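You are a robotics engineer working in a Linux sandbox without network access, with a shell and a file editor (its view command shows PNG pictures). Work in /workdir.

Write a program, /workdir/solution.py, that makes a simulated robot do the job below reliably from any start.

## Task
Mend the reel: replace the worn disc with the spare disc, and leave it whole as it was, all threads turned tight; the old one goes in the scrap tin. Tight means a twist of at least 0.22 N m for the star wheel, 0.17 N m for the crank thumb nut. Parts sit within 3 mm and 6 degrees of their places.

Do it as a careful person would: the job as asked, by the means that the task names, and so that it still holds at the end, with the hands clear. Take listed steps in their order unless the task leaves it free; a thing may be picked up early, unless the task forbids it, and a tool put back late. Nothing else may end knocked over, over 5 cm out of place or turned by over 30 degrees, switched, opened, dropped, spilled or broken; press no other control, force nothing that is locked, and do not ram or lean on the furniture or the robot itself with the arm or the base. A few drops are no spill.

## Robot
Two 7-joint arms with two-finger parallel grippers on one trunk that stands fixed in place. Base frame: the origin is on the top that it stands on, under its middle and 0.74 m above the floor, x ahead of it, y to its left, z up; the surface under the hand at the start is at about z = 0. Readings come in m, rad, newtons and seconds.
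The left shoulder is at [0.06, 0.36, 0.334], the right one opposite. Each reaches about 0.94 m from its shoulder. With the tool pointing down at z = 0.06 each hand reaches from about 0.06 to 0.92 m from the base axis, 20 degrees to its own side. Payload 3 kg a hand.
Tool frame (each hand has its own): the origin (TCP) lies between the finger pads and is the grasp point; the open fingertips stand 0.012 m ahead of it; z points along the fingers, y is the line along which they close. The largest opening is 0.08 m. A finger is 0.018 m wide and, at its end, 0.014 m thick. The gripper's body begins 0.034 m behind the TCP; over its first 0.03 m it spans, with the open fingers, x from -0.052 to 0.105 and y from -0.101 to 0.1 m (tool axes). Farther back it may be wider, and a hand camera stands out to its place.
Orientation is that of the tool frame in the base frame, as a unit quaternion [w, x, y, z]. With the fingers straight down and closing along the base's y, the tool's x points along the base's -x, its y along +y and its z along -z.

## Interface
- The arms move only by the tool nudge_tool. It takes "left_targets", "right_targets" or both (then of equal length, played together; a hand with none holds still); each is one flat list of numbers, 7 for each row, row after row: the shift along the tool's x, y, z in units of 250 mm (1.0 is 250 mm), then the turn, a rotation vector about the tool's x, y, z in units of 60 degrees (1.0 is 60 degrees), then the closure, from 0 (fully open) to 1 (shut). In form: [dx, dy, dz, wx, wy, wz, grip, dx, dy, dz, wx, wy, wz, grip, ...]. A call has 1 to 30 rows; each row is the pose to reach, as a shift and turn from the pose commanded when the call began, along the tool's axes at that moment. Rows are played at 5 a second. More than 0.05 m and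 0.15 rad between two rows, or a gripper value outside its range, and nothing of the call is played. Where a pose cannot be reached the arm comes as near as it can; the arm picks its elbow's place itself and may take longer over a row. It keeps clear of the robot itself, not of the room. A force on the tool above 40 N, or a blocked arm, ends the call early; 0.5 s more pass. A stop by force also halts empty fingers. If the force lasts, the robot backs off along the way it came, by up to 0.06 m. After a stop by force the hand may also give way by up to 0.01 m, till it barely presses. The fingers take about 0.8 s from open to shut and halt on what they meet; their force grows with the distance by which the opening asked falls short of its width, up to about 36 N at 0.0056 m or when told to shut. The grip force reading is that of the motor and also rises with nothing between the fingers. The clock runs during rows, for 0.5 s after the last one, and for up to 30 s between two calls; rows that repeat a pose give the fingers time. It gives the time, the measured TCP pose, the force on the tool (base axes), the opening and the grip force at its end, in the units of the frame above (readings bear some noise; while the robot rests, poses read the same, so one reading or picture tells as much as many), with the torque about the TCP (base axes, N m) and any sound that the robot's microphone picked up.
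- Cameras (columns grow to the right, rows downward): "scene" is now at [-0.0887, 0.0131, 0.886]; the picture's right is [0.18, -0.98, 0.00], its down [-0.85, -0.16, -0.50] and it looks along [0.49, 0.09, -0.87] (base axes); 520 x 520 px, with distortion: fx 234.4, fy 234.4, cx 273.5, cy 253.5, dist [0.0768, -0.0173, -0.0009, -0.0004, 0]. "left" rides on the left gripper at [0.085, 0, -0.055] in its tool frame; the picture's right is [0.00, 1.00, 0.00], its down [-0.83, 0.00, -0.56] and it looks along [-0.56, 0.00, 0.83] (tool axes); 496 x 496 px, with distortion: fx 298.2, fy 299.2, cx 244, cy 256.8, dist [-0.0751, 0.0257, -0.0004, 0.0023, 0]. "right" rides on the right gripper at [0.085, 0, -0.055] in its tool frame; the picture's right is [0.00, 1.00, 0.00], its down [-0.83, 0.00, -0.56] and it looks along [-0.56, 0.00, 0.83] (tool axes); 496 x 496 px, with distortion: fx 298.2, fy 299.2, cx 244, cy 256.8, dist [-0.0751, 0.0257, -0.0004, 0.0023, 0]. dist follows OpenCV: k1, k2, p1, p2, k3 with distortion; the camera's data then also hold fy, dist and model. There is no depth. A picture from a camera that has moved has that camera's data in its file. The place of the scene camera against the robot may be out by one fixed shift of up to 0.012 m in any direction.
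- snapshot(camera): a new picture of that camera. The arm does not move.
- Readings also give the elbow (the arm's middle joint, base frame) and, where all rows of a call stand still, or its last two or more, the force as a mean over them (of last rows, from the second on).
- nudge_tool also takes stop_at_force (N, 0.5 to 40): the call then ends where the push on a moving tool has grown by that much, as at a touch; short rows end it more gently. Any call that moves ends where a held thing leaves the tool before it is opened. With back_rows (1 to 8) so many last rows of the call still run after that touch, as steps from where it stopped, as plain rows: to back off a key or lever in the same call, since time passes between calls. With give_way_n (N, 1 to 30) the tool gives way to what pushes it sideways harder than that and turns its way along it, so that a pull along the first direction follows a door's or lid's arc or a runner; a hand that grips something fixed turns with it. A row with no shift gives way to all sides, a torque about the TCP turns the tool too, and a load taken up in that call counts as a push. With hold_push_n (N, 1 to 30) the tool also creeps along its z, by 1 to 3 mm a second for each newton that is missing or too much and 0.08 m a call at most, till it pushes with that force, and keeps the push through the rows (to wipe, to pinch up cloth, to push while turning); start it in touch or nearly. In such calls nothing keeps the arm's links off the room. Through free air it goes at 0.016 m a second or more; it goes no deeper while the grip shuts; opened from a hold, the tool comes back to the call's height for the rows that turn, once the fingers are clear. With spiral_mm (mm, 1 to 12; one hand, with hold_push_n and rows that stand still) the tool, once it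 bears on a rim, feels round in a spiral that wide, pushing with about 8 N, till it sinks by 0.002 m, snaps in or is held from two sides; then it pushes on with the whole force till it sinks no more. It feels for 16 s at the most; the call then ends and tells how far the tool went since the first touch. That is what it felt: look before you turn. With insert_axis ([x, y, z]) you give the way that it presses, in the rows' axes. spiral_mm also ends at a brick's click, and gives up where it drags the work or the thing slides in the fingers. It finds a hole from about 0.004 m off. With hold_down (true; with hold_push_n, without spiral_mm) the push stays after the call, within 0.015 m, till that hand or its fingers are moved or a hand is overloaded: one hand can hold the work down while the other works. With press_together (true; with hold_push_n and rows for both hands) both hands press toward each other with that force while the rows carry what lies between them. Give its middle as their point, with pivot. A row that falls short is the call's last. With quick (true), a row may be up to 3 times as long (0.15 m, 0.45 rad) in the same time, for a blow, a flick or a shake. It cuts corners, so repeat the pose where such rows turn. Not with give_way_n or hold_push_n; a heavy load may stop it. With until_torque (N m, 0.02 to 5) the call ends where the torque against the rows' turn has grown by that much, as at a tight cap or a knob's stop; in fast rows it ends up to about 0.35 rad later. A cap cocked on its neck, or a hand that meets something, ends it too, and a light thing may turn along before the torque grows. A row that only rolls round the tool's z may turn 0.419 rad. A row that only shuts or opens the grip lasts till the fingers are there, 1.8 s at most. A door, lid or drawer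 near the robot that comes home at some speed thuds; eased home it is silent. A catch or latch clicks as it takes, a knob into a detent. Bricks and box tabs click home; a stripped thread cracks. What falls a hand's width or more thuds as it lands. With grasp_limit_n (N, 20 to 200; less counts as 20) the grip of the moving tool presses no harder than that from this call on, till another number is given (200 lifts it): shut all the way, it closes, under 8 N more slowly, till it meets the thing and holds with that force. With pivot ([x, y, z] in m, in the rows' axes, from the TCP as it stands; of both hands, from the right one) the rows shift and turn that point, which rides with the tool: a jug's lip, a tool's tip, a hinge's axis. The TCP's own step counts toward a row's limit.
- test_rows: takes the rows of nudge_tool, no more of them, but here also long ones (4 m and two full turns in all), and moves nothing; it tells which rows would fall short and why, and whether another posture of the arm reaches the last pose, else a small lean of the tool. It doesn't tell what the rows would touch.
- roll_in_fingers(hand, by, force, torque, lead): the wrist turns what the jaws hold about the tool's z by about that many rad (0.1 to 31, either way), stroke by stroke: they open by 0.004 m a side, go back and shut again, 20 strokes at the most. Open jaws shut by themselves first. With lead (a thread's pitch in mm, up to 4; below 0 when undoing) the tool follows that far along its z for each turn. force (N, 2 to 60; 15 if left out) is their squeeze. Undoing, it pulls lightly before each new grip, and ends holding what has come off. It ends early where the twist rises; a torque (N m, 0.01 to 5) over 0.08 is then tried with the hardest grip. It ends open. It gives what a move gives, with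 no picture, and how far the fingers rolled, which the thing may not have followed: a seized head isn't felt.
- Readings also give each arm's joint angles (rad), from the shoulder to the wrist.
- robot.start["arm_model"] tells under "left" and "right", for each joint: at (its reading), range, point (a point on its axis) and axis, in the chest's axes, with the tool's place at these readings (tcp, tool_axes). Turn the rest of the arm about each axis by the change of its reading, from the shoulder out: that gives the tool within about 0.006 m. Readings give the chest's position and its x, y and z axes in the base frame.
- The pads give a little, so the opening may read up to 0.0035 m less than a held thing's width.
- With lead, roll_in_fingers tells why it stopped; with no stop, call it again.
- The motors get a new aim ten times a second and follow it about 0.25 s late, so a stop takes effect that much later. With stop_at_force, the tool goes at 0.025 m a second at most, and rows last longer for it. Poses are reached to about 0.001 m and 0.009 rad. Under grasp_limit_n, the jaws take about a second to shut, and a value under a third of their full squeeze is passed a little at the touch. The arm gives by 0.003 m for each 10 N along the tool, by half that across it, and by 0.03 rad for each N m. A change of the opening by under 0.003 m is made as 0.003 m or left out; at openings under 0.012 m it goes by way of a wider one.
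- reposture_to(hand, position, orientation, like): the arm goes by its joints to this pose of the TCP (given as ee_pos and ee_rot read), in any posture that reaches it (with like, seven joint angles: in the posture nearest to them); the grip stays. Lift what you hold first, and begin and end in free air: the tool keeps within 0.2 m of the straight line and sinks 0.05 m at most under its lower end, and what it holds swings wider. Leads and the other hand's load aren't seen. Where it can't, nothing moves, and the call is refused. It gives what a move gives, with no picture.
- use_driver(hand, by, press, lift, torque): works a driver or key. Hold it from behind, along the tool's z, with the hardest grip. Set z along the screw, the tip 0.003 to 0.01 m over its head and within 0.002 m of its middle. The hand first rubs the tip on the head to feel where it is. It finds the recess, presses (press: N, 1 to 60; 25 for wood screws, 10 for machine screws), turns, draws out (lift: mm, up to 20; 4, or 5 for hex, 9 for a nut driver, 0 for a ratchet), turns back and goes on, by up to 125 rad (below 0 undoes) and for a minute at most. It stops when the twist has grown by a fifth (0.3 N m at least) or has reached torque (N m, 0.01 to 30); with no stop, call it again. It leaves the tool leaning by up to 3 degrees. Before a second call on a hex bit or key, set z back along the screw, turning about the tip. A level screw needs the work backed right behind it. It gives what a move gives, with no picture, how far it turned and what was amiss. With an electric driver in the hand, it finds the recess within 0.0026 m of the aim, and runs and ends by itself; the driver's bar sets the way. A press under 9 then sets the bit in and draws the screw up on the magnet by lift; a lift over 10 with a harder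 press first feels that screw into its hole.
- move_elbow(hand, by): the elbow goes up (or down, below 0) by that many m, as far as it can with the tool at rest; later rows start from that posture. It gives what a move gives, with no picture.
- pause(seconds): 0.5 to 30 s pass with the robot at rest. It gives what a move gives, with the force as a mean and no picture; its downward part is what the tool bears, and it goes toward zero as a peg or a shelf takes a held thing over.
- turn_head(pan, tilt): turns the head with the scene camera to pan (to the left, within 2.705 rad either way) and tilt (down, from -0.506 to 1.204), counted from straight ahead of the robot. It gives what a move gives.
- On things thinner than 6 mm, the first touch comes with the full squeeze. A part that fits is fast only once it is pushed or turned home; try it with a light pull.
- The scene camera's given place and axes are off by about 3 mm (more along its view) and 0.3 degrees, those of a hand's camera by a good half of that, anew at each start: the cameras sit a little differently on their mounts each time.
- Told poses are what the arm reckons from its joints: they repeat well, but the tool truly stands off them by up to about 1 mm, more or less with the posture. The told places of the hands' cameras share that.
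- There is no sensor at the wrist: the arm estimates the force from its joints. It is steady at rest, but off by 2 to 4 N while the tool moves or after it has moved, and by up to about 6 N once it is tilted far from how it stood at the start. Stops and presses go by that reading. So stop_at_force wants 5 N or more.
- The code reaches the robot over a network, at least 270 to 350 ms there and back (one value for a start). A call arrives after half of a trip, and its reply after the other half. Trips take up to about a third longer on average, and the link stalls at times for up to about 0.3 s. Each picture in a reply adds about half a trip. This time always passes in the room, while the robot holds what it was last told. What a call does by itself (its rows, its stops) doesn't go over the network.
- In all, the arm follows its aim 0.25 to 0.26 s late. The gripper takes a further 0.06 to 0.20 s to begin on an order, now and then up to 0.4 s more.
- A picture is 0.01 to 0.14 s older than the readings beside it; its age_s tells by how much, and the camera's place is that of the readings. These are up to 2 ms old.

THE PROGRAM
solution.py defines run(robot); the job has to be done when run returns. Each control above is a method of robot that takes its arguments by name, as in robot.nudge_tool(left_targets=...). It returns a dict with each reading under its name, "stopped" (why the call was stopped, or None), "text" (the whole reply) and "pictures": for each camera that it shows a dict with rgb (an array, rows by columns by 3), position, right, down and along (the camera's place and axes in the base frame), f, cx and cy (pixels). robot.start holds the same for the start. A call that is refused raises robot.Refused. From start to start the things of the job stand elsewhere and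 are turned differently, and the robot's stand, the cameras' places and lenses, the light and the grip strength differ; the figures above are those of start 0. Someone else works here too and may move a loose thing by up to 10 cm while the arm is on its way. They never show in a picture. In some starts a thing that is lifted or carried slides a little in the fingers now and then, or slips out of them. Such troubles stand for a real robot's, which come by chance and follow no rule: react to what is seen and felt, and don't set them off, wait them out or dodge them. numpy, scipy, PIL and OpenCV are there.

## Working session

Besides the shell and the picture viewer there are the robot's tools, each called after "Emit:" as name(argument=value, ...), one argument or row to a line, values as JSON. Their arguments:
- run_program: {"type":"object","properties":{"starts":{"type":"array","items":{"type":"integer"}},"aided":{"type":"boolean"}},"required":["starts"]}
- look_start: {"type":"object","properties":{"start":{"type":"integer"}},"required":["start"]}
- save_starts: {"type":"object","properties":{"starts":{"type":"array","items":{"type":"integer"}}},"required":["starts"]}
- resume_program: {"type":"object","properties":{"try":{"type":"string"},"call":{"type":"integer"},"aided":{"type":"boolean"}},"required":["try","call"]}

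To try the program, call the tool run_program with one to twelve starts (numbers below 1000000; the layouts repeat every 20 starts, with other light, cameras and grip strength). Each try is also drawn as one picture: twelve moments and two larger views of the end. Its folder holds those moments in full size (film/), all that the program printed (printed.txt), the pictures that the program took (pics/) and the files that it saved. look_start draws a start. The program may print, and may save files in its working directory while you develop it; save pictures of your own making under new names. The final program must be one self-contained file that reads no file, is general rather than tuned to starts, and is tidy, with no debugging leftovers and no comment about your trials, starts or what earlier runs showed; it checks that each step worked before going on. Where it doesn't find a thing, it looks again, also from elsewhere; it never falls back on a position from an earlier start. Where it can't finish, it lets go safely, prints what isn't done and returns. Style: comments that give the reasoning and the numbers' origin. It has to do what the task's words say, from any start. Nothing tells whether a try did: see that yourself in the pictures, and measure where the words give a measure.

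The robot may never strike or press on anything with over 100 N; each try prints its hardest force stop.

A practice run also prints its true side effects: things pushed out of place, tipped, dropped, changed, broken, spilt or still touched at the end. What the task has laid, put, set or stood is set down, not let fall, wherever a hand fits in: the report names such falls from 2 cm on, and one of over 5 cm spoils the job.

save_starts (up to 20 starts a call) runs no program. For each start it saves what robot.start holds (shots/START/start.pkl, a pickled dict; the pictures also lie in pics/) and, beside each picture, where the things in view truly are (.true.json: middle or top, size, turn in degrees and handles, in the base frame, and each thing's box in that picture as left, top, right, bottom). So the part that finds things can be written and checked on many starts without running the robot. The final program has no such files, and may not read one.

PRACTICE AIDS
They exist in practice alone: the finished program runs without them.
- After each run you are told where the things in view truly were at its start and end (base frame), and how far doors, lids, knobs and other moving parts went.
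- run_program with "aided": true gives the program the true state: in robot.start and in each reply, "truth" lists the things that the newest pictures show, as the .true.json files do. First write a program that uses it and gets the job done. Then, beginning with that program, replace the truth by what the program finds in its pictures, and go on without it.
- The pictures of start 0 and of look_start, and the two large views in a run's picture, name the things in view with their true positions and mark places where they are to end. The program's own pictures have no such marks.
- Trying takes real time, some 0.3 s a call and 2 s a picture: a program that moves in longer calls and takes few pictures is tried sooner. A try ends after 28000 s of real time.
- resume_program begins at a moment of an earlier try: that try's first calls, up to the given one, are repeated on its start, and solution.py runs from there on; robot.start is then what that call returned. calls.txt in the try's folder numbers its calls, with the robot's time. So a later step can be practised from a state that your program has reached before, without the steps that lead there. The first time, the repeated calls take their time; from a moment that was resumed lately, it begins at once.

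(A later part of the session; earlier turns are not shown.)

```bash
cd /workdir; cat src/c_room.py
```

```text
# ---------------------------------------------------------------------------------------------
# Keeping clear of things

def block(xs, ys, zs, step):
    """Points on the faces of a box given in mm."""
    grid = np.stack(np.meshgrid(*[np.linspace(a, b, int(np.ceil((b - a) / step)) + 1)
                                  for a, b in (xs, ys, zs)]), -1).reshape(-1, 3)
    return grid[((grid == grid.min(0)) | (grid == grid.max(0))).any(1)] * MM


# The gripper's body in tool axes, from its data sheet and from pictures of it: palm, motor
# housing, box, camera with its bracket, and wrist.
BODY = np.vstack([block((-21, 21), (-102, 102), (-64, -34), 10),
                  block((-33, 33), (-102, 102), (-105, -64), 14),
                  block((-53, -28), (-35, 35), (-86, -47), 10),
                  block((74, 114), (-24, 24), (-86, -49), 10),
                  block((30, 80), (-24, 24), (-90, -68), 12),
                  block((-46, 46), (-46, 46), (-200, -105), 16)])


def hand_points(opening):
    """The hand in tool axes. A finger is 14 mm thick at the pad and stands 26 mm out higher up."""
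    finger = []
    for z in np.arange(12, -37, -4.0):
        out = np.interp(-z, [4, 25], [14.5, 26])
        finger += [(x, y, z) for x in (-9.5, -3, 3, 9.5) for y in np.linspace(0, out, 5)]
    finger = np.array(finger) * MM + [0, opening / 2, 0]
    return np.vstack([finger, finger * [1, -1, 1], BODY])


def footprints(thing, place):
    return [(outline * MM @ spin(place.yaw)[:2, :2].T + place.at[:2], place.at[2] + top * MM)
            for outline, top in thing.solids]


class HeightMap:
    """The height of whatever stands on the bench, grown by a margin. The hand comes down from
    above, so a pose that is over the map has a clear way to it as well."""
    CELL, CORNER, SIZE = 2 * MM, np.array([-0.3, -0.8]), 800
    # The robot's post and the feet of its two arms, with the left arm's shoulder.
    ROBOT = [(circle(0, 0, 0.06), 1.0), (circle(0.06, 0.36, 0.14), 0.45), (circle(0.06, -0.36, 0.12), 0.2)]

    def __init__(self, places, margin):
        self.top = np.full((self.SIZE, self.SIZE), -1.0, np.float32)
        solids = self.ROBOT + [s for thing, place in places.items() for s in footprints(thing, place)]
        for outline, top in sorted(solids, key=lambda solid: solid[1]):
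            cv2.fillPoly(self.top, [self.cells(outline)], float(top + margin / 2))
        across = 2 * round(margin / self.CELL) + 1
        self.top = cv2.dilate(self.top, cv2.getStructuringElement(cv2.MORPH_ELLIPSE, (across, across)))

    def cells(self, points):
        return np.clip(np.rint((points[..., :2] - self.CORNER) / self.CELL), 0, self.SIZE - 1).astype(np.int32)

    def clears(self, points):
        cells = self.cells(points)
        return bool((points[:, 2] > self.top[cells[:, 1], cells[:, 0]]).all())

    def room(self, spots):
        """Distance from each spot to the nearest thing."""
        cells = self.cells(spots)
        away = cv2.distanceTransform((self.top < 0).astype(np.uint8), cv2.DIST_L2, 5)
        return away[cells[:, 1], cells[:, 0]] * self.CELL


def arm_points(arm, angles):
    """The underside of the wrist and the forearm, as balls of 65 mm radius. The forearm reaches
    the wrist from one side, 70 mm along the sixth joint's axis."""
    _, _, joints, hinges = arm.forward(angles)
    forearm = joints[4] + np.array([(0, 0.07), (-0.06, 0.06), (-0.12, 0.05), (-0.18, 0.03)]) @ hinges[4:6]
    balls = np.vstack([forearm, np.linspace(joints[4], joints[6], 4)])
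    shell = np.vstack([np.c_[circle(0, 0, r, 12), np.full(12, -np.sqrt(0.065 ** 2 - r ** 2))]
                       for r in (0.0, 0.035, 0.055, 0.065)])
    return (balls[:, None] + shell).reshape(-1, 3)


@dataclass
class Approach:
    """A hand pose, the point above it from where the hand comes down, and the joint angles there."""
    p: np.ndarray
    axes: np.ndarray
    above: np.ndarray
    angles: np.ndarray
    ease: float     # rad to the nearest joint limit, less if the hand cannot start from high up


def easiest(ways):
    return sorted(filter(None, ways), key=lambda way: -way.ease)


class Bench:
    """What stands where, and where that leaves room for the hand."""

    def __init__(self, arm):
        self.arm, self.places = arm, {}
        self.crank_yaw = None   # as it was found, and is to be left
        self.troubled = []      # approaches that came to nothing

    def on_reel(self, part):
        """Whether a part is on the shaft."""
        place = self.places.get(part)
        return bool(place and place.at[2] > 0.09 and np.linalg.norm((place.at - self.places[REEL].at)[:2]) < 0.005)

    def in_tin(self, part):
        place, tin = self.places.get(part), self.places.get(TIN)
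        return bool(place and tin and (np.abs((place.at - tin.at) @ spin(tin.yaw)) < [0.045, 0.035, 0.01]).all())

    def heights(self, margin, but=None):
        return HeightMap({t: place for t, place in self.places.items() if t is not but}, margin)

    def approach(self, heights, at, heading, tilt, anchor, opening):
        """The pose that brings the tool's point `anchor` to `at`, if the hand can come down to it."""
        axes = hand_axes(heading, tilt)
        p = at - axes @ anchor
        if not heights.clears(p + hand_points(opening) @ axes.T):
            return None
        low = self.arm.posture(p, axes)
        if low is None or not heights.clears(arm_points(self.arm, low)):
            return None
        # Near its own foot the arm cannot lift the hand far without throwing the elbow back.
        for z in (HOVER, 0.28, 0.22, 0.16):
            above = np.r_[p[:2], max(p[2], z)]
            high = self.arm.posture(above, axes, low)
            if high is not None:
                play = np.abs(np.array([low, high])[:, :, None] - self.arm.limits).min()
                return Approach(p, axes, above, high, play - (HOVER - z))
        return None

    def clear_swing(self, start, end):
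        """Whether the hand, with 15 mm more for a load, passes over everything between two postures.
        It may start within the margin, if it leaves that at once and for good."""
        heights, hand, clear = self.heights(0.02), hand_points(0.08), []
        for angles in np.linspace(start, end, 25):
            p, axes = self.arm.forward(angles)[:2]
            clear.append(heights.clears(np.vstack([p + hand @ axes.T - 0.015 * UP, arm_points(self.arm, angles)])))
        return clear[3] and clear == sorted(clear)

    def twist(self, part):
        """The crank is held with the camera on the knob's side, where it sees its direction best,
        unless the wrist then lacks the 40 degrees either way that the nut needs."""
        if part is CRANK and abs(wrap(self.crank_yaw - self.arm.easy_heading(self.places[REEL].at))) > 115:
            return 180.0
        return part.twist

    def at_reel(self, part, anchor, headings):
        """Ways to hold a part at its seat. The grips are laid out to fit the reel and its stack."""
        heights = HeightMap({t: place for t, place in self.places.items() if t is LEAFLET}, 0.02)
        at = self.places[REEL].at + part.seat * UP
        return easiest(self.approach(heights, at, heading, part.tilt, anchor, part.opening)
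                       for heading in headings)

    def grips(self, part, tilt):
        """Ways to take a part from the bench, first those that leave a wide berth."""
        place = self.places[part]
        headings = place.yaw - self.twist(part) + np.arange(0, 360, part.period or 10)
        for margin, ease in ((0.016, 0.4), (0.005, 0.0)):
            heights = self.heights(margin, but=part)
            ways = easiest(self.approach(heights, place.at, heading, tilt, part.anchor(tilt), part.opening)
                           for heading in headings)
            yield from (way for way in ways if way.ease > ease)

    def spots(self, heights, radius):
        """Free spots, the best first: close to other things so as to save room, but away from the
        tin and the spare disc, round which the leaning hand needs some 0.17 m."""
        # The robot stands square on the top, so that reaches as far to the sides as its two feet,
        # and as far ahead as anything stands on it.
        ahead = max(outline[:, 0].max() for thing, place in self.places.items()
                    for outline, _ in footprints(thing, place))
        grid = np.mgrid[0.18:min(ahead, 0.8) - radius:0.02, -0.36:0.29:0.02].reshape(2, -1).T
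        room = heights.room(grid)
        cost = room + 0.3 * np.linalg.norm(grid - self.places[REEL].at[:2], axis=1) + 0.2 * grid[:, 1]
        for thing in (TIN, SPARE):
            if thing in self.places and not self.on_reel(thing):
                cost += 4 * np.maximum(0, 0.17 - np.linalg.norm(grid - self.places[thing].at[:2], axis=1))
        for way in self.troubled[-2:]:      # something may have been moved there
            cost += np.linalg.norm(grid - way.p[:2], axis=1) < 0.1
        return [np.r_[grid[i], 0.0] for i in np.argsort(cost) if room[i] > radius + 0.02]

    def parkings(self, held, retake):
        """Ways to stand the held part on the bench so that a hand leaning `retake` can get it again."""
        part = held.part
        for margin, ease in ((0.016, 0.45), (0.007, 0.2)):
            heights = self.heights(margin)

            def best(spot, tilt, anchor):
                ways = easiest(self.approach(heights, spot, heading, tilt, anchor, part.opening)
                               for heading in range(0, 360, 20))
                return [way for way in ways[:1] if way.ease > ease]

            for spot in self.spots(heights, 0.06 if part is CRANK else part.width / 2 + 4 * MM):
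                if retake == held.tilt or best(spot, retake, part.anchor(retake)):
                    yield from best(spot, held.tilt, held.anchor)

    def into_tin(self, held):
        """Ways to lay the held disc in the tin. The rim may keep a leaning hand a little above the
        floor; the jaws then open by only 4 mm a side, or they would wedge the tin."""
        tin, heights = self.places[TIN], self.heights(4 * MM)
        for gap, ease in ((0, 0.4), (4, 0.4), (8, 0.4), (0, 0), (4, 0), (8, 0), (12, 0)):
            ways = easiest(self.approach(heights, tin.at + spin(heading) @ [ahead, 0, TIN_FLOOR + gap * MM],
                                         heading, held.tilt, held.anchor, TIN_OPENING)
                           for heading in tin.yaw + np.arange(0, 360, 10) for ahead in (0, 10 * MM))
            yield from (way for way in ways if way.ease > ease)

    def overlooks(self, at, height):
        """Ways to have the camera look straight down on a point from that height. If there are
        none, it draws back toward a high point in the middle of the arm's reach."""
        heights = self.heights(0.03)
        for eye in np.linspace(np.r_[at[:2], height], (0.45, -0.15, max(height, 0.5)), 7):
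            ways = easiest(self.approach(heights, eye, heading, CAMERA_TILT, CAMERA, 0.08) for heading in ANY_HEADING)
            if ways:
                return ways
        return []
```

View /workdir/pics/m.png

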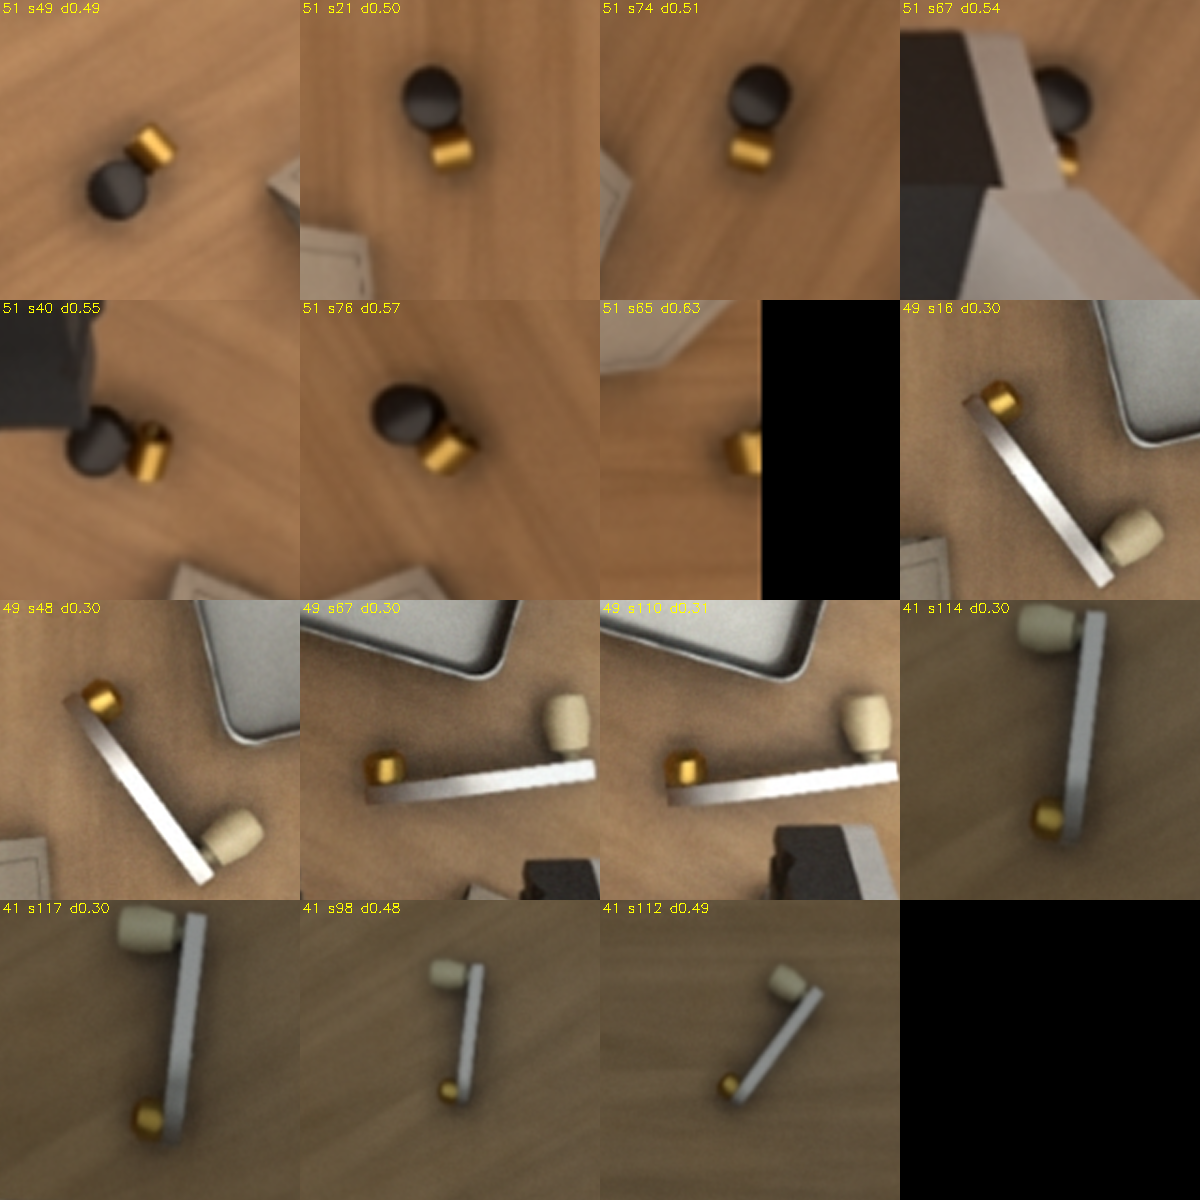

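```bash
cd /workdir; cat src/d_see.py
```

```text
# ---------------------------------------------------------------------------------------------
# Seeing. Steel mirrors whatever is round it and the light changes, so things are found by their
# outlines. Each is drawn as a few convex bodies, given by their corners.

def level(outline, z):
    return np.c_[outline, np.full(len(outline), z)] * MM


def mark(outline, z):
    """A line on a face; it is drawn a hair above it, so that the face does not hide it."""
    return [level(outline, z + 0.2)]


def prism(outline, bottom, top):
    return [np.vstack([level(outline, bottom), level(outline, top)]), level(outline, top + 0.1)]


def ring(radius, x=0, y=0):
    return circle(x, y, radius, 36)


def turned(profile, x=0, y=0):
    """A body from the lathe, by its (radius, height) pairs."""
    return [np.vstack([level(ring(radius, x, y), z) for radius, z in profile])]


def rounded(x, y, radius):
    return cv2.convexHull(np.vstack([circle(a, b, radius) for a, b in
                                     box(radius - x, x - radius, radius - y, y - radius)]).astype(np.float32))[:, 0]


def mirrored(half):
    return np.array(half + [(x, -y) for x, y in half[::-1] if y], float)


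NUT_SHAPE = turned([(11.5, 0), (13, 11.5), (11.5, 14), (7, 16)])
SHAPES = {
    NUT: NUT_SHAPE,
    CRANK: prism(mirrored([(-41, 0), (-34, 9), (-6, 11), (9, 11), (61, 7), (65, 0)]), 0, 8.7)
    + mark(box(-3.5, 3.5, -3.5, 3.5), 8.7)
    + turned([(9.7, 9), (9.7, 18.5), (6, 23)], -31) + mark(ring(6, -31), 23)
    + turned([(8.5, 9), (10.5, 26), (9.3, 36), (6.5, 39)], 52.8),
    STAR: [body @ spin(a).T for a in range(0, 360, 72)
           for body in prism(mirrored([(8, 5), (26, 3), (27, 1.5)]), 0, 9)]
    + prism(ring(11.5), 0, 11) + mark(ring(5.3), 11),
    SLEEVE: prism(ring(8.5), 0, 16) + mark(ring(5.3), 16),
    COVER: prism(ring(27.5), 0, 25.5) + prism(ring(12.5), 25.5, 36.5) + mark(ring(5.3), 36.5),
    PLATE: prism(ring(22.8), 0, 7.3) + prism(ring(10.3), 7.3, 16) + mark(ring(5.3), 16),
    WORN: prism(ring(22.8), 0, 8.8) + mark(ring(5.5), 8.8),
    SPARE: prism(ring(22.6), 0, 9.2) + mark(ring(5.5), 9.2),
    TIN: mark(rounded(54, 44, 10), 27),
    REEL: mark(box(-74, 74, -44, 116), 12) + prism(box(-42, 42, 75, 97), 12, 81)
    + prism(ring(51, 0, 16), 20, 89) + [body + NUT.seat * UP for body in NUT_SHAPE],
    LEAFLET: [np.vstack([level(box(-210, 210, -96.5, 96.5), 0), level(box(-210, 210, 56, 58), 265)])],
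}
# A finger in tool axes, counted from its pad's face: the pad, and the shank that leans outward.
FINGER = [prism(box(-9, 9, 0, 14), -6, 12)[0],
          np.vstack([level(box(-9, 9, 5, 15), -6), level(box(-10, 10, 16, 29), -34)])]
# The four edges of the black pad that the camera sees against something brighter, end to end.
PAD_EDGES = MM * np.array([[(6.67, -0.16, 10.89), (7.75, 9.69, 10.17)], [(7.75, 9.69, 10.17), (8.09, 9.46, -5.32)],
                           [(8.59, 8.07, -5.80), (-8.70, 8.08, -5.75)], [(-8.70, 8.08, -5.75), (-9.19, 0.25, -5.32)]])
# The round things have like outlines, so in a search their colour must fit as well: bounds on how
# much brighter, and how much redder, each is than the wood round it (in logarithms).
COLOURS = {SPARE: ((-0.1, 9), (-0.1, 9)), WORN: ((-9, -0.3), (-0.5, 9)), PLATE: ((-0.3, 9), (-9, -0.15)),
           COVER: ((-9, 9), (-9, -0.45)), NUT: ((-9, -0.4), (-0.55, 9)), SLEEVE: ((-9, 9), (0, 9)),
           TIN: ((-9, 9), (-9, -0.25))}
FOUND = 0.25    # an outline scores 0.3 to 0.7 on its thing, and under 0.22 on grain and shadows


def bodies_of(thing, place):
    turn = spin(place.yaw).T
    return [body @ turn + place.at for body in SHAPES[thing]]


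def on_both_fingers(points, p, axes, opening):
    return [p + (points + [0, opening / 2, 0]) * [1, side, 1] @ axes.T for side in (-1, 1)]


def doubled_across(ways):
    """What edge_field holds on edges that run these ways."""
    x, y = ways.T
    return np.c_[y * y - x * x, -2 * x * y].astype(np.float32)


def edge_field(tone, faint):
    """Each edge as its direction doubled, so that dark on bright and bright on dark are alike, and
    scaled to 1 on its crest, so that all count the same if they change by over `faint` a pixel."""
    dx, dy = (np.atleast_3d(cv2.Sobel(tone, cv2.CV_32F, *order)) / 8 for order in ((1, 0), (0, 1)))
    xx, yy, xy = (dx * dx).mean(2), (dy * dy).mean(2), (dx * dy).mean(2)
    return np.dstack([xx - yy, 2 * xy]) / (cv2.dilate(xx + yy, np.ones((5, 5))) + faint ** 2)[..., None]


class View:
    """A picture without its distortion, and the edges in it."""

    def __init__(self, picture, shift=0.0):
        self.eye = np.array(picture['position']) + shift
        self.axes = np.c_[picture['right'], picture['down'], picture['along']]
        self.focus = np.array([picture['f'], picture['fy']])
        self.middle = np.array([picture['cx'], picture['cy']])
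        lens = np.r_[np.c_[np.diag(self.focus), self.middle], [[0, 0, 1]]], np.array(picture['dist'], float)
        self.rgb = cv2.undistort(picture['rgb'], *lens)
        self.open = cv2.erode(cv2.undistort(np.ones(self.rgb.shape[:2], np.uint8), *lens), np.ones((5, 5)),
                              borderValue=0)
        # In logarithms, light and colour cast only add a constant.
        self.tone = np.log(cv2.GaussianBlur(self.rgb.astype(np.float32), (0, 0), 0.9) + 15)
        self.warmth = cv2.GaussianBlur(self.tone[..., 0] - self.tone[..., 2], (0, 0), 0.8)
        self.edges = edge_field(self.tone, 0.025)
        self.warmth_edges = edge_field(self.warmth, 0.03)

    def project(self, points):
        local = (points - self.eye) @ self.axes
        return (local[..., :2] / np.maximum(local[..., 2:], 0.01) * self.focus + self.middle).astype(np.float32)

    def pixel_size(self, point):
        return np.linalg.norm(point - self.eye) / self.focus[0]

    def mask(self, bodies):
        mask = np.zeros_like(self.open)
        for body in bodies:
            if ((body - self.eye) @ self.axes[:, 2]).min() > 0.01:
                cv2.fillConvexPoly(mask, cv2.convexHull(np.rint(self.project(body)).astype(np.int32)), 1)
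        return mask

    def without(self, bodies):
        """The same picture with these bodies blanked out."""
        view = copy(self)
        view.open = self.open * (1 - cv2.dilate(self.mask(bodies), np.ones((5, 5))))
        return view

    def colour(self, bodies):
        """How much brighter and redder the bodies are than their surroundings."""
        inside = self.mask(bodies)
        around = cv2.dilate(inside, np.ones((31, 31))) - cv2.dilate(inside, np.ones((9, 9)))
        return [np.median(image[inside * self.open > 0]) - np.median(image[around * self.open > 0])
                for image in (self.tone.mean(2), self.warmth)]

    def outline(self, bodies, spacing=3.0):
        """Points along the outlines, and their doubled directions in the picture. Seen from above,
        a body hides whatever is within it and not higher."""
        hulls, points, ways, owners = [], [], [], []
        for owner, body in enumerate(bodies):
            pixels = self.project(body)
            order = cv2.convexHull(pixels, returnPoints=False).ravel()
            order = np.r_[order, order[0]]
            sides = np.diff(pixels[order], axis=0)
            lengths = np.linalg.norm(sides, axis=1) + 1e-6
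            hulls.append((pixels[order[:-1]], sides / lengths[:, None], body[:, 2].max()))
            run = np.r_[0, np.cumsum(lengths)]
            stops = np.arange(spacing / 2, run[-1], spacing)
            side = np.searchsorted(run, stops) - 1
            # Equal steps in the picture are equal steps in inverse depth.
            depth = (body[order] - self.eye) @ self.axes[:, 2]
            share = (stops - run[side]) / lengths[side]
            share = share * depth[side] / (share * depth[side] + (1 - share) * depth[side + 1])
            points.append(body[order[side]] + share[:, None] * np.diff(body[order], axis=0)[side])
            ways.append(hulls[-1][1][side])
            owners += [owner] * len(stops)
        points, ways, owners = np.vstack(points), np.vstack(ways), np.array(owners)
        pixels, shown = self.project(points), np.ones(len(points), bool)
        for owner, (corners, sides, top) in enumerate(hulls):
            inward = sides @ [[0, 1], [-1, 0]]
            inside = (pixels @ inward.T - (corners * inward).sum(1)).min(1) > -0.7
            shown &= ~(inside & (points[:, 2] < top + 1e-5) & (owners != owner))
        return points[shown], doubled_across(ways[shown])

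    def field(self, thing, blur):
        """The edges to match a thing against, and as a third layer what is in sight. The tin and
        the leaflet are full of lines, but only their outlines part grey from wood."""
        share = {TIN: 1.0, LEAFLET: 0.5}.get(thing, 0.0)
        edges = (share * self.warmth_edges + (1 - share) * self.edges) * self.open[..., None]
        field = np.dstack([edges, self.open])
        return cv2.GaussianBlur(field, (0, 0), blur) if blur else field


def sample(image, pixels):
    return cv2.remap(image, pixels, None, cv2.INTER_LINEAR)


def steps(reach, step):
    return np.linspace(-reach, reach, 2 * int(np.ceil(reach / step)) + 1)


def radius_of(thing):
    return np.linalg.norm(np.vstack(SHAPES[thing])[:, :2], axis=1).max()


def agreement(field, pixels, doubled, needed):
    """For each row of pixels, how well the edges there run the right way, from -1 to 1. A scrap of
    an outline fits anywhere, so the score falls off if less than the share `needed` is in sight."""
    found = sample(field, pixels)
    return (found[..., :2] * doubled).sum((1, 2)) / np.maximum(found[..., 2].sum(1), needed * len(doubled))


def best_match(view, field, thing, guess, reach, turn, step, needed):
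    """Try a grid of places, `step` apart; the best, with its score."""
    shifts = np.array([(x, y, 0) for x in steps(reach, step) for y in steps(reach, step)])
    best = -1.0, guess
    for yaw in guess.yaw + steps(min(turn, thing.period / 2), np.degrees(1.5 * step / radius_of(thing))):
        points, doubled = view.outline(bodies_of(thing, Place(guess.at, yaw)))
        scores = agreement(field, view.project(points + shifts[:, None]), doubled, needed)
        if scores.max() > best[0]:
            best = float(scores.max()), Place(guess.at + shifts[scores.argmax()], yaw)
    return best


def match(view, thing, guess, reach, turn, needed=0.35):
    """From coarse to fine, each pass within a step and a half of the one before."""
    for blur in (2.0, 1.0, 0.0):
        step = max(blur, 0.3) * view.pixel_size(guess.at)
        score, guess = best_match(view, view.field(thing, blur), thing, guess, reach, turn, step, needed)
        reach, turn = 1.5 * step, np.degrees(2 * step / radius_of(thing))
    return score, guess


def find(view, thing, guess, reach, turn, least=FOUND):
    """The thing's place within `reach` and `turn` of a guess, or None."""
    score, place = match(view, thing, guess, reach, turn)
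    return place if score > least else None


def candidates(view, thing, spots, reach):
    """Search for the whole outline round each of these spots; the best few, as (score, place)."""
    field = view.field(thing, 2.0)
    rough = [best_match(view, field, thing, Place(spot), reach, 180, 2 * view.pixel_size(spot), 0.9)
             for spot in spots]
    fine = [match(view, thing, place, 3 * view.pixel_size(place.at), 6, 0.9)
            for _, place in sorted(rough, key=itemgetter(0), reverse=True)[:5]]
    return sorted(fine, key=itemgetter(0), reverse=True)


def grid(xs, ys, step, z=0.0):
    return np.array([(x, y, z) for x in np.arange(*xs, step) for y in np.arange(*ys, step)])


def blue_spots(view):
    """Where the reel may be: under the three bluest patches of its side plate's width and height."""
    spots = grid((0.14, 0.9375), (-0.45, 0.46), 0.005, 0.089).reshape(160, -1, 3)
    pixels = view.project(spots)
    blue = (np.median(view.warmth) - sample(view.warmth, pixels)) * sample(view.open, pixels)
    blue = cv2.blur(blue, (12, 12))
    for _ in range(3):
        best = spots.reshape(-1, 3)[blue.argmax()]
        yield best * [1, 1, 0]
        blue[np.linalg.norm(spots - best, axis=2) < 0.12] = -1


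def find_anywhere(view, thing):
    """The likeliest place of a thing on the part of the bench that is in the picture, or None."""
    if thing is REEL:
        spots, reach = blue_spots(view), 0.04
    elif thing is LEAFLET:
        spots, reach = grid((0.25, 0.9), (-0.4, 0.45), 0.2), 0.1
    else:   # up to 37 degrees from straight down, where little is hidden
        spots, reach = grid((0.12, 0.97), (-0.42, 0.45), 0.06), 0.03
        spots = spots[np.linalg.norm((spots - view.eye)[:, :2], axis=1) < 0.75 * view.eye[2]]
    # Somewhere in a whole picture a plain outline scores up to 0.37 by chance, an intricate one 0.2.
    least = 0.28 if thing in (REEL, CRANK, STAR) else 0.38
    for score, place in candidates(view, thing, spots, reach):
        if score > least and all(low < value < high for (low, high), value in
                                 zip(COLOURS.get(thing, ()), view.colour(bodies_of(thing, place)))):
            return place
    return None


def camera_shift(view, p, axes, opening):
    """How the camera sits off its told place, in tool axes, judged by where it sees the pads. It
    may be 5 mm off, and this tells it to 0.3 mm. None if the pads do not stand out."""
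    along = np.linspace(0.12, 0.88, 10)[:, None, None]
    edges = np.hstack(on_both_fingers(PAD_EDGES[:, 0] * (1 - along) + PAD_EDGES[:, 1] * along, p, axes, opening))
    ways = view.project(edges[-1]) - view.project(edges[0])
    doubled = np.tile(doubled_across(ways / np.linalg.norm(ways, axis=1)[:, None]), (len(along), 1))
    shift = np.zeros(3)
    for reach, step, blur in ((7, 0.6, 2.0), (1.2, 0.2, 1.0), (0.5, 0.1, 0.0)):
        shifts = shift + np.stack(np.meshgrid(*[steps(reach, step) * MM] * 3), -1).reshape(-1, 3)
        pixels = view.project(edges.reshape(-1, 3) - (shifts @ axes.T)[:, None])
        scores = agreement(view.field(None, blur), pixels, doubled, 1.0)
        shift = shifts[scores.argmax()]
    return shift if scores.max() > 0.45 else None
```

```bash
cd /workdir; sed -n 1,330p src/e_job.py
```

```text
# ---------------------------------------------------------------------------------------------
# The job

def lookouts(near):
    """Spots from over which the camera sees all that the arm can reach, the nearest first."""
    return sorted(grid((0.28, 0.8), (-0.24, 0.3), 0.24), key=lambda spot: np.linalg.norm(spot - near))


class Job:
    def __init__(self, robot):
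        self.robot = robot
        self.arm = Arm(robot, 'right')
        self.bench = Bench(self.arm)
        self.places = self.bench.places
        self.missing = {}                   # things to search for, each with where to begin
        self.settled = []                   # parts that are where they are to end
        self.held = None
        self.tin_leans = [*OTHER_LEANS, LEAN]
        self.way = None                     # the latest approach
        self.ceiling = HOVER                # where the hand came down from, and goes back up to
        self.camera_shifts = []

    @property
    def shaft(self):
        return self.places[REEL].at

    def load(self):
        """Where the held part is."""
        p, axes = self.arm.measured()
        return Place(p + axes @ self.held.anchor, heading_of(axes) + self.held.twist)

    # Getting about

    def swing(self, way):
        now = np.array(self.arm.read('joint angles'))
        if not self.bench.clear_swing(now, way.angles):
            detours = (via for via in self.bench.overlooks(way.above, 0.5)
                       if self.bench.clear_swing(now, via.angles) and self.bench.clear_swing(via.angles, way.angles))
            via = next(detours, None)
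            if via is None or not self.arm.swing(via.above, via.axes, via.angles):
                return False
            self.ceiling = via.above[2]
        return self.arm.swing(way.above, way.axes, way.angles)

    def untroubled_first(self, ways):
        troubled = []
        for way in ways:
            if any(np.linalg.norm(way.p - bad.p) < 0.02 and way.axes[:, 1] @ bad.axes[:, 1] > 0.8
                   for bad in self.bench.troubled):
                troubled.append(way)
            else:
                yield way
        yield from troubled

    def go_over(self, ways):
        """Swing to above the first of these poses that the robot can come down to; None if none."""
        self.arm.rise(self.ceiling)
        for way in islice(self.untroubled_first(ways), 10):
            if self.swing(way):
                self.way, self.ceiling = way, way.above[2]
                if self.arm.can_reach(way.p):
                    return way
        return None

    def go_to_reel(self, part, anchor, headings):
        way = self.go_over(self.bench.at_reel(part, anchor, headings))
        if way is None:
            raise Trouble(f'the hand cannot get to the seat of the {part.name}')
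        return way

    # Looking

    def look(self):
        """A picture from the hand. While the jaws are wide open it also tells how the camera sits."""
        picture = self.robot.snapshot(camera='right')['pictures']['right']
        hand = (*self.arm.measured(), self.arm.read('opening'))
        if hand[2] > 0.078:
            shift = camera_shift(View(picture), *hand)
            if shift is not None:
                self.camera_shifts.append(shift)
        view = View(picture, hand[1] @ np.median(self.camera_shifts or [np.zeros(3)], axis=0))
        return view.without(body for piece in FINGER for body in on_both_fingers(piece, *hand))

    def look_from(self, ways):
        way = self.go_over(ways)
        if way is None:
            raise Trouble('the hand cannot get over the bench')
        if way.p[2] < self.arm.p[2] - MM:
            self.arm.move(way.p)
        return self.look()

    def look_down(self, at, height=0.48):
        """From 0.48 m the picture takes in 0.4 m all round."""
        return self.look_from(self.bench.overlooks(at, height))

    def look_at_shaft(self, headings):
        """With upright fingers over the shaft, the camera sees the stack at a slant."""
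        way = self.go_to_reel(NUT, NUT.anchor(0), headings)
        self.arm.move(np.r_[way.p[:2], 0.23])
        return self.look()

    def all_but(self, thing, view):
        """Blank out whatever may hide a thing that is on the bench, or be taken for it. The tin
        stays, as the thing may lie in it."""
        others = {**self.places, self.held.part: self.load()} if self.held else self.places
        return view.without(body for other, place in others.items() if other not in (thing, TIN)
                            for body in bodies_of(other, place))

    def sight(self, thing, reach=0.012):
        """Check that a thing on the bench is about where it was, and note just where."""
        place = find(self.all_but(thing, self.look()), thing, self.places[thing], reach, 15)
        if place is None:
            raise Trouble(f'the {thing.name} is not where it was')
        self.places[thing] = place
        return place

    def sight_on_shaft(self, part, turn=15):
        """Check that a part is on the shaft, from another side too if need be; its direction."""
        guess, aside = self.places[part], heading_of(self.arm.axes) + np.array([60, -60])
        place = (find(self.look(), part, guess, 2 * MM, turn)
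                 or find(self.look_at_shaft(aside), part, guess, 2 * MM, turn))
        if place is None:
            raise Trouble(f'the {part.name} is not to be seen on the shaft')
        return place.yaw

    def search(self, thing, spots):
        """Look for a loose thing from over each spot in turn; a closer look has to bear it out."""
        for spot in spots:
            place = find_anywhere(self.all_but(thing, self.look_down(spot)), thing)
            place = place and find(self.all_but(thing, self.look_down(place.at, 0.3)), thing, place, 8 * MM, 10, 0.33)
            if place:
                self.places[thing] = place
                if thing is not TIN and self.bench.in_tin(thing):
                    place.at[2] = TIN_FLOOR
                return True
        return False

    def search_shaft(self, part):
        """A part that slips over the shaft slides down to its seat, its thread or a ledge."""
        view = self.look_at_shaft(ANY_HEADING)
        heights = [THREADS[part].start] if part in THREADS else np.arange(part.seat, STUD_TOP, 2 * MM)
        score, place = max((match(view, part, Place(self.shaft + z * UP), MM, 180) for z in heights),
                           key=itemgetter(0))
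        if score > FOUND:
            z = place.at[2] if place.at[2] > heights[0] + 5 * MM else heights[0]
            self.places[part] = Place(self.shaft + z * UP, place.yaw)
        return score > FOUND

    def take_stock(self):
        """Look over the loose things, and go after any that has slipped or that someone has moved."""
        loose = [thing for thing in self.places if thing not in (REEL, LEAFLET) and not self.bench.on_reel(thing)]
        while loose:
            first, middle = loose[0], self.places[loose[0]].at
            view = self.look_down(middle, 0.44)
            for thing in [other for other in loose if np.linalg.norm(self.places[other].at - middle) < 0.25]:
                place = find(self.all_but(thing, view), thing, self.places[thing], 0.012, 15, 0.3)
                if place:
                    self.places[thing] = place
                    loose.remove(thing)
            if first in loose:
                self.missing[first] = self.places.pop(first).at
                loose.remove(first)
        for thing, near in list(self.missing.items()):
            over_shaft = np.linalg.norm((near - self.shaft)[:2]) < 0.03
            if not (self.search(thing, [near]) or over_shaft and self.search_shaft(thing)
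                    or self.search(thing, lookouts(near))):
                raise Trouble(f'the {thing.name} is nowhere to be seen')
            del self.missing[thing]

    def scenes(self):
        """Pictures of the scene camera; the arm may hide things in one, so it moves between them."""
        yield View(self.robot.start['pictures']['scene'])
        for spot in ((0.3, -0.35), (0.7, -0.35)):
            self.look_down(np.array(spot))
            yield View(self.robot.snapshot(camera='scene')['pictures']['scene'])

    def find_leaflet(self):
        """It is the one tall thing that the arm must keep off. The scene camera places it to 20 mm,
        and from 0.62 m up all of it is in the hand's picture."""
        rough = next(filter(None, (find_anywhere(scene, LEAFLET) for scene in self.scenes())), None)
        if rough:
            self.places[LEAFLET] = find(self.look_down(rough.at, 0.62), LEAFLET, rough, 0.03, 5, 0.38) or rough

    def find_reel(self):
        spots = list(blue_spots(next(self.scenes())))
        views = (self.look_down(spot) for spot in spots + lookouts(spots[0]))
        reel = next(filter(None, (find_anywhere(view, REEL) for view in views)), None)
        if reel is None:
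            raise Trouble('the reel is nowhere to be seen')
        self.places[REEL] = reel
        self.places.update({part: Place(reel.at + part.seat * UP, reel.yaw) for part in STACK})

    def find_shaft(self):
        """Two close looks at the nut and the crank, with opposite headings: what is left of the
        camera's error then cancels."""
        seen, ways = [], self.bench.overlooks(self.shaft, 0.33)
        for heading in self.arm.easy_heading(self.shaft) + np.array([90, -90, 60, -120, 120, -60]):
            view = self.look_from(sorted(ways, key=lambda way: abs(wrap(heading_of(way.axes) - heading))))
            nut = find(view, NUT, self.places[NUT], 8 * MM, 0)
            crank = nut and find(view, CRANK, Place(nut.at + (CRANK.seat - NUT.seat) * UP), MM, 180)
            if crank:
                seen.append((nut.at * [1, 1, 0], spin(crank.yaw)[:, 0]))
            if len(seen) == 2:
                break
        else:
            raise Trouble('the nut and the crank are not to be seen on the reel')
        self.places[REEL].at, direction = np.mean(seen, axis=0)
        self.bench.crank_yaw = bearing(direction)
        self.places.update({part: Place(self.shaft + part.seat * UP, self.bench.crank_yaw) for part in STACK})

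    def survey(self):
        self.look()
        self.find_leaflet()
        self.find_reel()
        self.find_shaft()
        self.missing = dict.fromkeys((TIN, SPARE), self.shaft - [0, 0.1, 0])
        self.take_stock()

    # Holding and letting go

    def close_on(self, part, tilt, z):
        """Shut the jaws on a part whose underside is at height z."""
        # The pads have a recess, so they may read up to 5 mm less on the same part.
        if not -5 * MM < self.arm.jaws(0) - part.width < 2.5 * MM:
            self.arm.jaws(part.opening)
            raise Trouble(f'the jaws did not close on the {part.name}')
        p, axes = self.arm.measured()
        anchor = part.anchor(tilt)
        anchor += axes.T @ UP * (z - (p + axes @ anchor)[2])
        self.held = Held(part, anchor, self.bench.twist(part), tilt)

    def off_in_grip(self):
        """How far the camera sees the held part from where it is taken to be, in tool axes."""
        held, expected = self.held, self.load()
        seen = find(self.look(), held.part, expected, 6 * MM, 10, 0.2)    # the pads hide some of it
        if seen is None or abs(wrap(seen.yaw - expected.yaw, held.part.period or 1)) > 5:
            raise Trouble(f'the {held.part.name} sits awry in the fingers')
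        return self.arm.axes.T @ (seen.at - expected.at)

    def let_go(self, opening, place=None):
        part = self.held.part
        self.places[part] = place or self.load()
        self.arm.jaws(opening)
        self.held = None

    def lower(self, z):
        """Down until the load bears, which should be with its underside at z. Gives the rest of
        the way that was not made. A stop high up is tried twice, since noise can cause one."""
        for _ in range(2):
            self.arm.feel(self.arm.p[2] + z - self.load().at[2] - 4 * MM)
            short = self.load().at[2] - z
            if short < 3 * MM:
                break
        return short

    def set_down(self, retake):
        """Stand the held part on the bench, where a hand leaning `retake` can get it again."""
        part = self.held.part
        way = self.go_over(self.bench.parkings(self.held, retake))
        if way is None:
            raise Trouble(f'there is no room for the {part.name}')
        self.arm.move(way.p + 0.045 * UP)
        if abs(self.lower(0.0)) > 8 * MM:
            raise Trouble(f'something is in the way of the {part.name}')
        place = self.load()
        self.let_go(part.opening, Place(place.at * [1, 1, 0], place.yaw))
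        self.arm.move(self.arm.p + 0.05 * UP)
        self.sight(part)

    def pick_up(self, part, tilts):
        """Take a part from the bench, with the first of these leans that has room."""
        for tilt in tilts:
            way = self.go_over(self.bench.grips(part, tilt))
            if way:
                break
        else:
            raise Trouble(f'the hand cannot get at the {part.name}')
        arm, heading = self.arm, heading_of(way.axes)
        arm.jaws(part.opening)
        arm.move(way.p + 0.05 * UP)     # still over any loose thing, wherever it may have been moved
        place = self.sight(part)
        turn = wrap(place.yaw - self.bench.twist(part) - heading, part.period) if part.period else 0
        axes = hand_axes(heading + turn, tilt)
        p = place.at - axes @ part.anchor(tilt)
        arm.steer(p + 0.035 * UP, axes)
        if not arm.feel(p[2]):
            if arm.p[2] > p[2] + 3 * MM:
                raise Trouble(f'the fingers met something over the {part.name}')
            arm.move(arm.p + MM * UP)
        self.sight(part, 4 * MM)
        self.close_on(part, tilt, place.at[2])
        # The jaws have centred it along their line; across that the camera tells where it is. The
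        # aim and this look each err by 0.5 mm, so up to there their mean is best.
        off = self.off_in_grip() * [1, 0, 1]
        self.held.anchor += off - np.clip(off / 2, -0.5 * MM, 0.5 * MM)
        del self.places[part]
        arm.move(arm.p + 0.04 * UP)

    def get(self, part):
        """Have a part in the hand as it must be held on the reel. Where the leaning hand has no
        room, another one first moves it into the open."""
        self.pick_up(part, (part.tilt, *OTHER_LEANS) if part.tilt else (0,))
        if self.held.tilt != part.tilt:
            self.set_down(part.tilt)
            self.pick_up(part, (part.tilt,))

    # On the shaft

    def grip_on_reel(self, part, headings):
        way = self.go_to_reel(part, part.anchor(part.tilt), headings)
        self.arm.jaws(part.opening)
        self.arm.move(np.r_[way.p[:2], 0.22])
        z = self.places[part].at[2]
        if not any(self.arm.feel(way.p[2] + z - part.seat, force) for force in (8, 6)):
            raise Trouble(f'the fingers met something over the {part.name}')
        self.close_on(part, part.tilt, z)

    def lift_off(self):
        """Draw the held part up the shaft, feeling round wherever its bore catches on a ledge."""
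        arm = self.arm
        top = arm.p[2] + STUD_TOP + 0.014 - self.load().at[2]
        self.places.pop(self.held.part, None)
        for _ in range(5):
            if arm.p[2] > top or arm.feel(top, 6):
                return
            arm.spiral(UP)
        raise Lost(f'the {self.held.part.name} sticks on the shaft')
```

```bash
cd /workdir; sed -n 330,640p src/e_job.py
```

```text
    def slide_on(self, z, slack):
        """Bring the held part down the shaft till its underside is at z, feeling round on each ledge."""
        for _ in range(5):
            if self.lower(z) < slack:
                return
            self.arm.spiral(-UP)
        raise Trouble(f'the {self.held.part.name} does not go down the shaft')

    def offer(self, headings):
        """Hold the part just over the shaft, and check that it has not slid in the fingers."""
        arm, held = self.arm, self.held
        way = self.go_to_reel(held.part, held.anchor, headings)
        arm.move(way.p + (STUD_TOP + 0.014 - held.part.seat) * UP)
        if np.linalg.norm(self.off_in_grip()[[0, 2]]) > 2.5 * MM:
            raise Trouble(f'the {held.part.name} slid in the fingers')

    # Threads

    def stroke_middle(self, part):
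        if part is NUT:
            return self.bench.crank_yaw - self.bench.twist(CRANK)
        return self.arm.easy_heading(self.shaft)

    def feel_axis(self, part):
        """Shut jaws centre on a threaded part, which tells where the shaft is along their line."""
        p, axes = self.arm.measured()
        line = axes[:, 1] * [1, 1, 0]
        off = line @ (p - self.shaft) + part.aside
        self.places[REEL].at = self.shaft + 0.2 * np.clip(off, -1.5 * MM, 1.5 * MM) * line

    def regrip(self, part, back):
        """Open, roll back and shut again, on a part that the thread holds."""
        arm, z = self.arm, self.places[part].at[2]
        axes = hand_axes(heading_of(arm.axes) + back)
        p = self.shaft + z * UP - axes @ part.anchor(0)
        loose = 1 - part.opening / 0.08
        self.held = None
        arm.play([(arm.p, arm.axes, loose)] + [(q, turned, loose) for q, turned, _ in arm.roll(back)]
                 + [(p, axes, loose)] * 2)
        self.close_on(part, 0, z)
        self.feel_axis(part)

    def turn(self, part, angle, **options):
        """Turn the held part on its thread (above 0 undoes it), following its climb."""
        arm, thread, z = self.arm, THREADS[part], self.places[part].at[2]
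        halfway = heading_of(arm.axes) + angle / 2

        def height(turn):
            return np.clip(z + turn * (thread.start - part.seat) / thread.length, part.seat, thread.start)

        whole = arm.play(arm.orbit(self.shaft, angle, height(angle) - z), **options)
        made = angle / 2 + wrap(heading_of(arm.axes) - halfway)
        self.places[part] = Place(self.shaft + height(made) * UP, self.load().yaw)
        return whole

    def turn_to_seat(self, part):
        thread = THREADS[part]
        return thread.length * (self.places[part].at[2] - part.seat) / (thread.start - part.seat)

    def comes_away(self):
        """A pull of 3 mm is 10 N on a thread that still holds, and the hand then hardly rises."""
        arm = self.arm
        low = np.r_[arm.p[:2], arm.measured()[0][2]]
        arm.play([(low + 3 * MM * UP, arm.axes, arm.grip)] * 2)
        free = arm.measured()[0][2] - low[2] > 1.6 * MM and arm.feel(low[2] + 7 * MM, 6)
        if not free:
            arm.play([(low, arm.axes, arm.grip)] * 2)
        return free

    def take_hold(self, part, heading):
        """Grip a part that is on its thread, about this heading."""
        if part is STAR:
            self.go_to_reel(part, part.anchor(0), [heading])
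            self.arm.move(np.r_[self.arm.p[:2], 0.22])
            heading += wrap(self.sight_on_shaft(part, 36) - part.twist - heading, part.period)
        self.grip_on_reel(part, [heading])

    def unscrew(self, part):
        thread = THREADS[part]
        self.take_hold(part, self.stroke_middle(part) - thread.sweep / 2)
        for _ in range(int(1.6 * thread.length / thread.sweep)):
            self.turn(part, thread.sweep)
            self.feel_axis(part)
            if self.turn_to_seat(part) > 0.7 * thread.length and self.comes_away():
                return
            self.regrip(part, -thread.sweep)
        raise Trouble(f'the {part.name} does not come off')

    def start_thread(self, part):
        """Lay the held part on its thread and give it a first stroke, till a pull finds it fast."""
        thread = THREADS[part]
        for _ in range(4):
            self.offer([self.stroke_middle(part) + thread.sweep / 2])
            self.slide_on(thread.start, 1.5 * MM)
            self.arm.move(self.arm.p - MM * UP)     # about 3 N, to let the thread bite
            self.places[part] = Place(self.shaft + thread.start * UP)
            self.turn(part, -thread.sweep)
            if not self.comes_away():
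                return
            self.lift_off()
        raise Trouble(f'the thread does not take the {part.name}')

    def nip_up(self, part):
        """Small steps, read at rest, till the twist is well over what is asked or the pads slip.
        At the seat it grows by 0.025 N m a degree or more."""
        readings = [self.arm.read('torque')[2]]
        for _ in range(12):
            self.turn(part, -3)
            readings.append(self.arm.read('torque')[2])
            if np.mean(readings[-2:]) > readings[0] + THREADS[part].tight + 0.1:
                return

    def released_twist(self, part):
        """The torque reading drifts by 0.1 N m and more as the arm moves, but hardly at rest. So
        the twist is what it drops by when only the jaws open; that errs by about 0.07 N m."""
        loaded = self.arm.read('torque')[2]
        self.arm.jaws(part.opening)
        return loaded - self.arm.read('torque')[2]

    def tighten(self, part):
        """Whole strokes till just before the seat, then short ones till the twist is there."""
        thread, twists = THREADS[part], [0.0] * 3
        first = self.stroke_middle(part) + thread.sweep / 2
        for _ in range(int(thread.length / thread.sweep) + 14):
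            back = wrap(first - heading_of(self.arm.axes) - 120) + 120
            self.regrip(part, back - wrap(back, part.period) if part.period else back)
            free = min(self.turn_to_seat(part) - 15, thread.sweep)
            if free < 6:
                self.nip_up(part)
            elif self.turn(part, -free, until_torque=0.5):
                continue
            twists.append(self.released_twist(part))
            # One measure must pass the mark by far; several in a row, each after more turning, by less.
            if any(np.mean(twists[-count:]) > thread.tight + 0.3 / count ** 2 for count in (1, 2, 3)):
                break
        else:
            raise Trouble(f'the {part.name} does not get tight')
        if self.places[part].at[2] > part.seat + 2 * MM:
            raise Trouble(f'the {part.name} binds above its seat')
        print(f'The {part.name} is tight at {max(twists):.2f} N m.')

    # The steps

    def headings(self, part):
        return [self.bench.crank_yaw - self.bench.twist(part)] if part is CRANK else range(0, 360, 15)

    def remove(self, part):
        if part in THREADS:
            self.unscrew(part)
        else:
            self.grip_on_reel(part, self.headings(part))
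        self.lift_off()
        self.off_in_grip()
        if part is not WORN:
            self.set_down(part.tilt)

    def scrap(self, part):
        """Lay the disc in the tin. If the hand has no room there, take the disc with another lean."""
        if not self.bench.in_tin(part):
            if not self.held:
                self.pick_up(part, (tilt for tilt in self.tin_leans
                                    if any(self.bench.into_tin(Held(part, part.anchor(tilt), 0, tilt)))))
            way = self.go_over(self.bench.into_tin(self.held))
            if way is None:
                self.tin_leans.remove(self.held.tilt)
                self.set_down(0)
                return
            self.lay_in_tin(way)
        if self.bench.in_tin(part):
            del self.places[part]
            self.settled.append(part)

    def lay_in_tin(self, way):
        """The way leaves the rim only 4 mm, so it is planned anew if the tin is 3 mm off."""
        part, planned = self.held.part, self.places[TIN].at
        self.arm.move(way.p + 0.06 * UP)
        off = self.sight(TIN).at - planned
        if np.linalg.norm(off) > 3 * MM:
            return
        self.arm.move(way.p + off + 0.045 * UP)
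        self.sight(TIN, 4 * MM)
        self.arm.feel(way.p[2] - MM)
        if self.load().at[2] > TIN_FLOOR + 0.016:
            raise Trouble('the hand met something over the tin')
        self.let_go(TIN_OPENING, Place(self.load().at * [1, 1, 0] + TIN_FLOOR * UP))
        self.arm.feel(self.arm.p[2] + 0.05)
        self.sight(TIN)
        self.sight(part, 0.03)

    def fit(self, part):
        if not self.bench.on_reel(part):
            self.get(part)
            if part in THREADS:
                self.start_thread(part)
        elif part in THREADS:
            self.take_hold(part, self.stroke_middle(part) - THREADS[part].sweep / 2)
        else:
            self.grip_on_reel(part, self.headings(part))
            self.lift_off()
        if part in THREADS:
            self.tighten(part)
        else:
            self.offer(self.headings(part))
            self.slide_on(part.seat, 3 * MM)
        self.let_go(part.opening, Place(self.shaft + part.seat * UP, self.load().yaw))
        self.arm.feel(0.22, 8)
        self.sight_on_shaft(part)
        # The task allows the crank 6 degrees, and the camera errs by under 1. The nut can drag it.
        if part in (CRANK, NUT) and abs(wrap(self.sight_on_shaft(CRANK) - self.bench.crank_yaw)) > 5:
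            self.settled = [other for other in self.settled if other is not CRANK]
            raise Trouble('the crank has turned out of its place')
        self.settled.append(part)

    def check_tin(self):
        """Someone may have moved the tin since the disc went in."""
        self.take_stock()
        middle = self.places[TIN].at + TIN_FLOOR * UP
        if not find(self.look_down(middle, 0.3), WORN, Place(middle), 0.03, 0):
            self.settled.remove(WORN)
            self.missing[WORN] = middle
            raise Trouble('the worn disc is not in the tin')

    def next_step(self):
        """What is to do next follows from where the parts are; None when all of them are settled."""
        due = next((part for part in REBUILD if part not in self.settled), None)
        for part in STACK:
            if self.bench.on_reel(part) and part is not due and part not in self.settled:
                return self.remove, part
        if WORN not in self.settled:
            return self.scrap, WORN
        return due and (self.fit, due)

    # When a step has gone wrong

    def get_clear(self, trouble):
        """Back the hand off. A part stays where it stands by itself; any other comes along."""
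        arm, held = self.arm, self.held
        if held and (isinstance(trouble, Lost) or arm.read('opening') < held.part.width / 2):
            self.let_go(held.part.opening)
            self.missing[held.part] = self.places.pop(held.part).at
        elif held and held.part in self.places:
            self.let_go(held.part.opening, self.places[held.part])
        elif held and np.linalg.norm((self.load().at - self.shaft)[:2]) < 0.01:
            self.lift_off()
        arm.feel(max(arm.p[2], min(arm.p[2] + 0.06, self.ceiling)), 12)

    def recover(self, trouble):
        """Get back to an empty hand, with the place of every thing known. The next try comes from
        another side, unless a slip was all."""
        if self.way and not isinstance(trouble, Lost):
            self.bench.troubled.append(self.way)
        self.get_clear(trouble)
        if self.held:
            self.set_down(0 if self.held.part is WORN else self.held.part.tilt)
        self.take_stock()

    def mend(self):
        """The job has 15 to 17 steps; any one of them may go wrong six times."""
        trouble, todo, setbacks = None, None, Counter()
        for _ in range(80):
            try:
                if trouble:
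                    self.recover(trouble)
                if self.bench.crank_yaw is None:
                    self.survey()
                trouble, todo = None, self.next_step()
                if todo is None:
                    self.check_tin()
                    return
                step, part = todo
                step(part)
            except (Trouble, self.robot.Refused) as setback:
                trouble = setback
                setbacks[todo] += 1
                if setbacks[todo] > 6:
                    raise
                print(f'Setback: {trouble}')
        raise Trouble('the steps lead nowhere')

    def give_up(self, trouble):
        """Set down what the hand holds, or failing that let go of it where it is."""
        try:
            self.get_clear(trouble)
            if self.held:
                self.set_down(0)
        except (Trouble, self.robot.Refused):
            if self.held:
                self.lower(0.0)
                self.let_go(self.held.part.opening)

    def carry_out(self):
        try:
            # The left hand waits before its shoulder, over everything.
            Arm(self.robot, 'left').move(np.array([0.30, 0.50, 0.45]))
            self.mend()
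            print('The reel is mended, and the worn disc is in the tin.')
        except (Trouble, self.robot.Refused) as trouble:
            left = [part.name for part in (WORN, *REBUILD) if part not in self.settled]
            print(f'Stopped, as {trouble}. Not in place: {", ".join(left) or "nothing"}.')
            self.give_up(trouble)
        self.arm.rise(self.ceiling)


def run(robot):
    Job(robot).carry_out()
```

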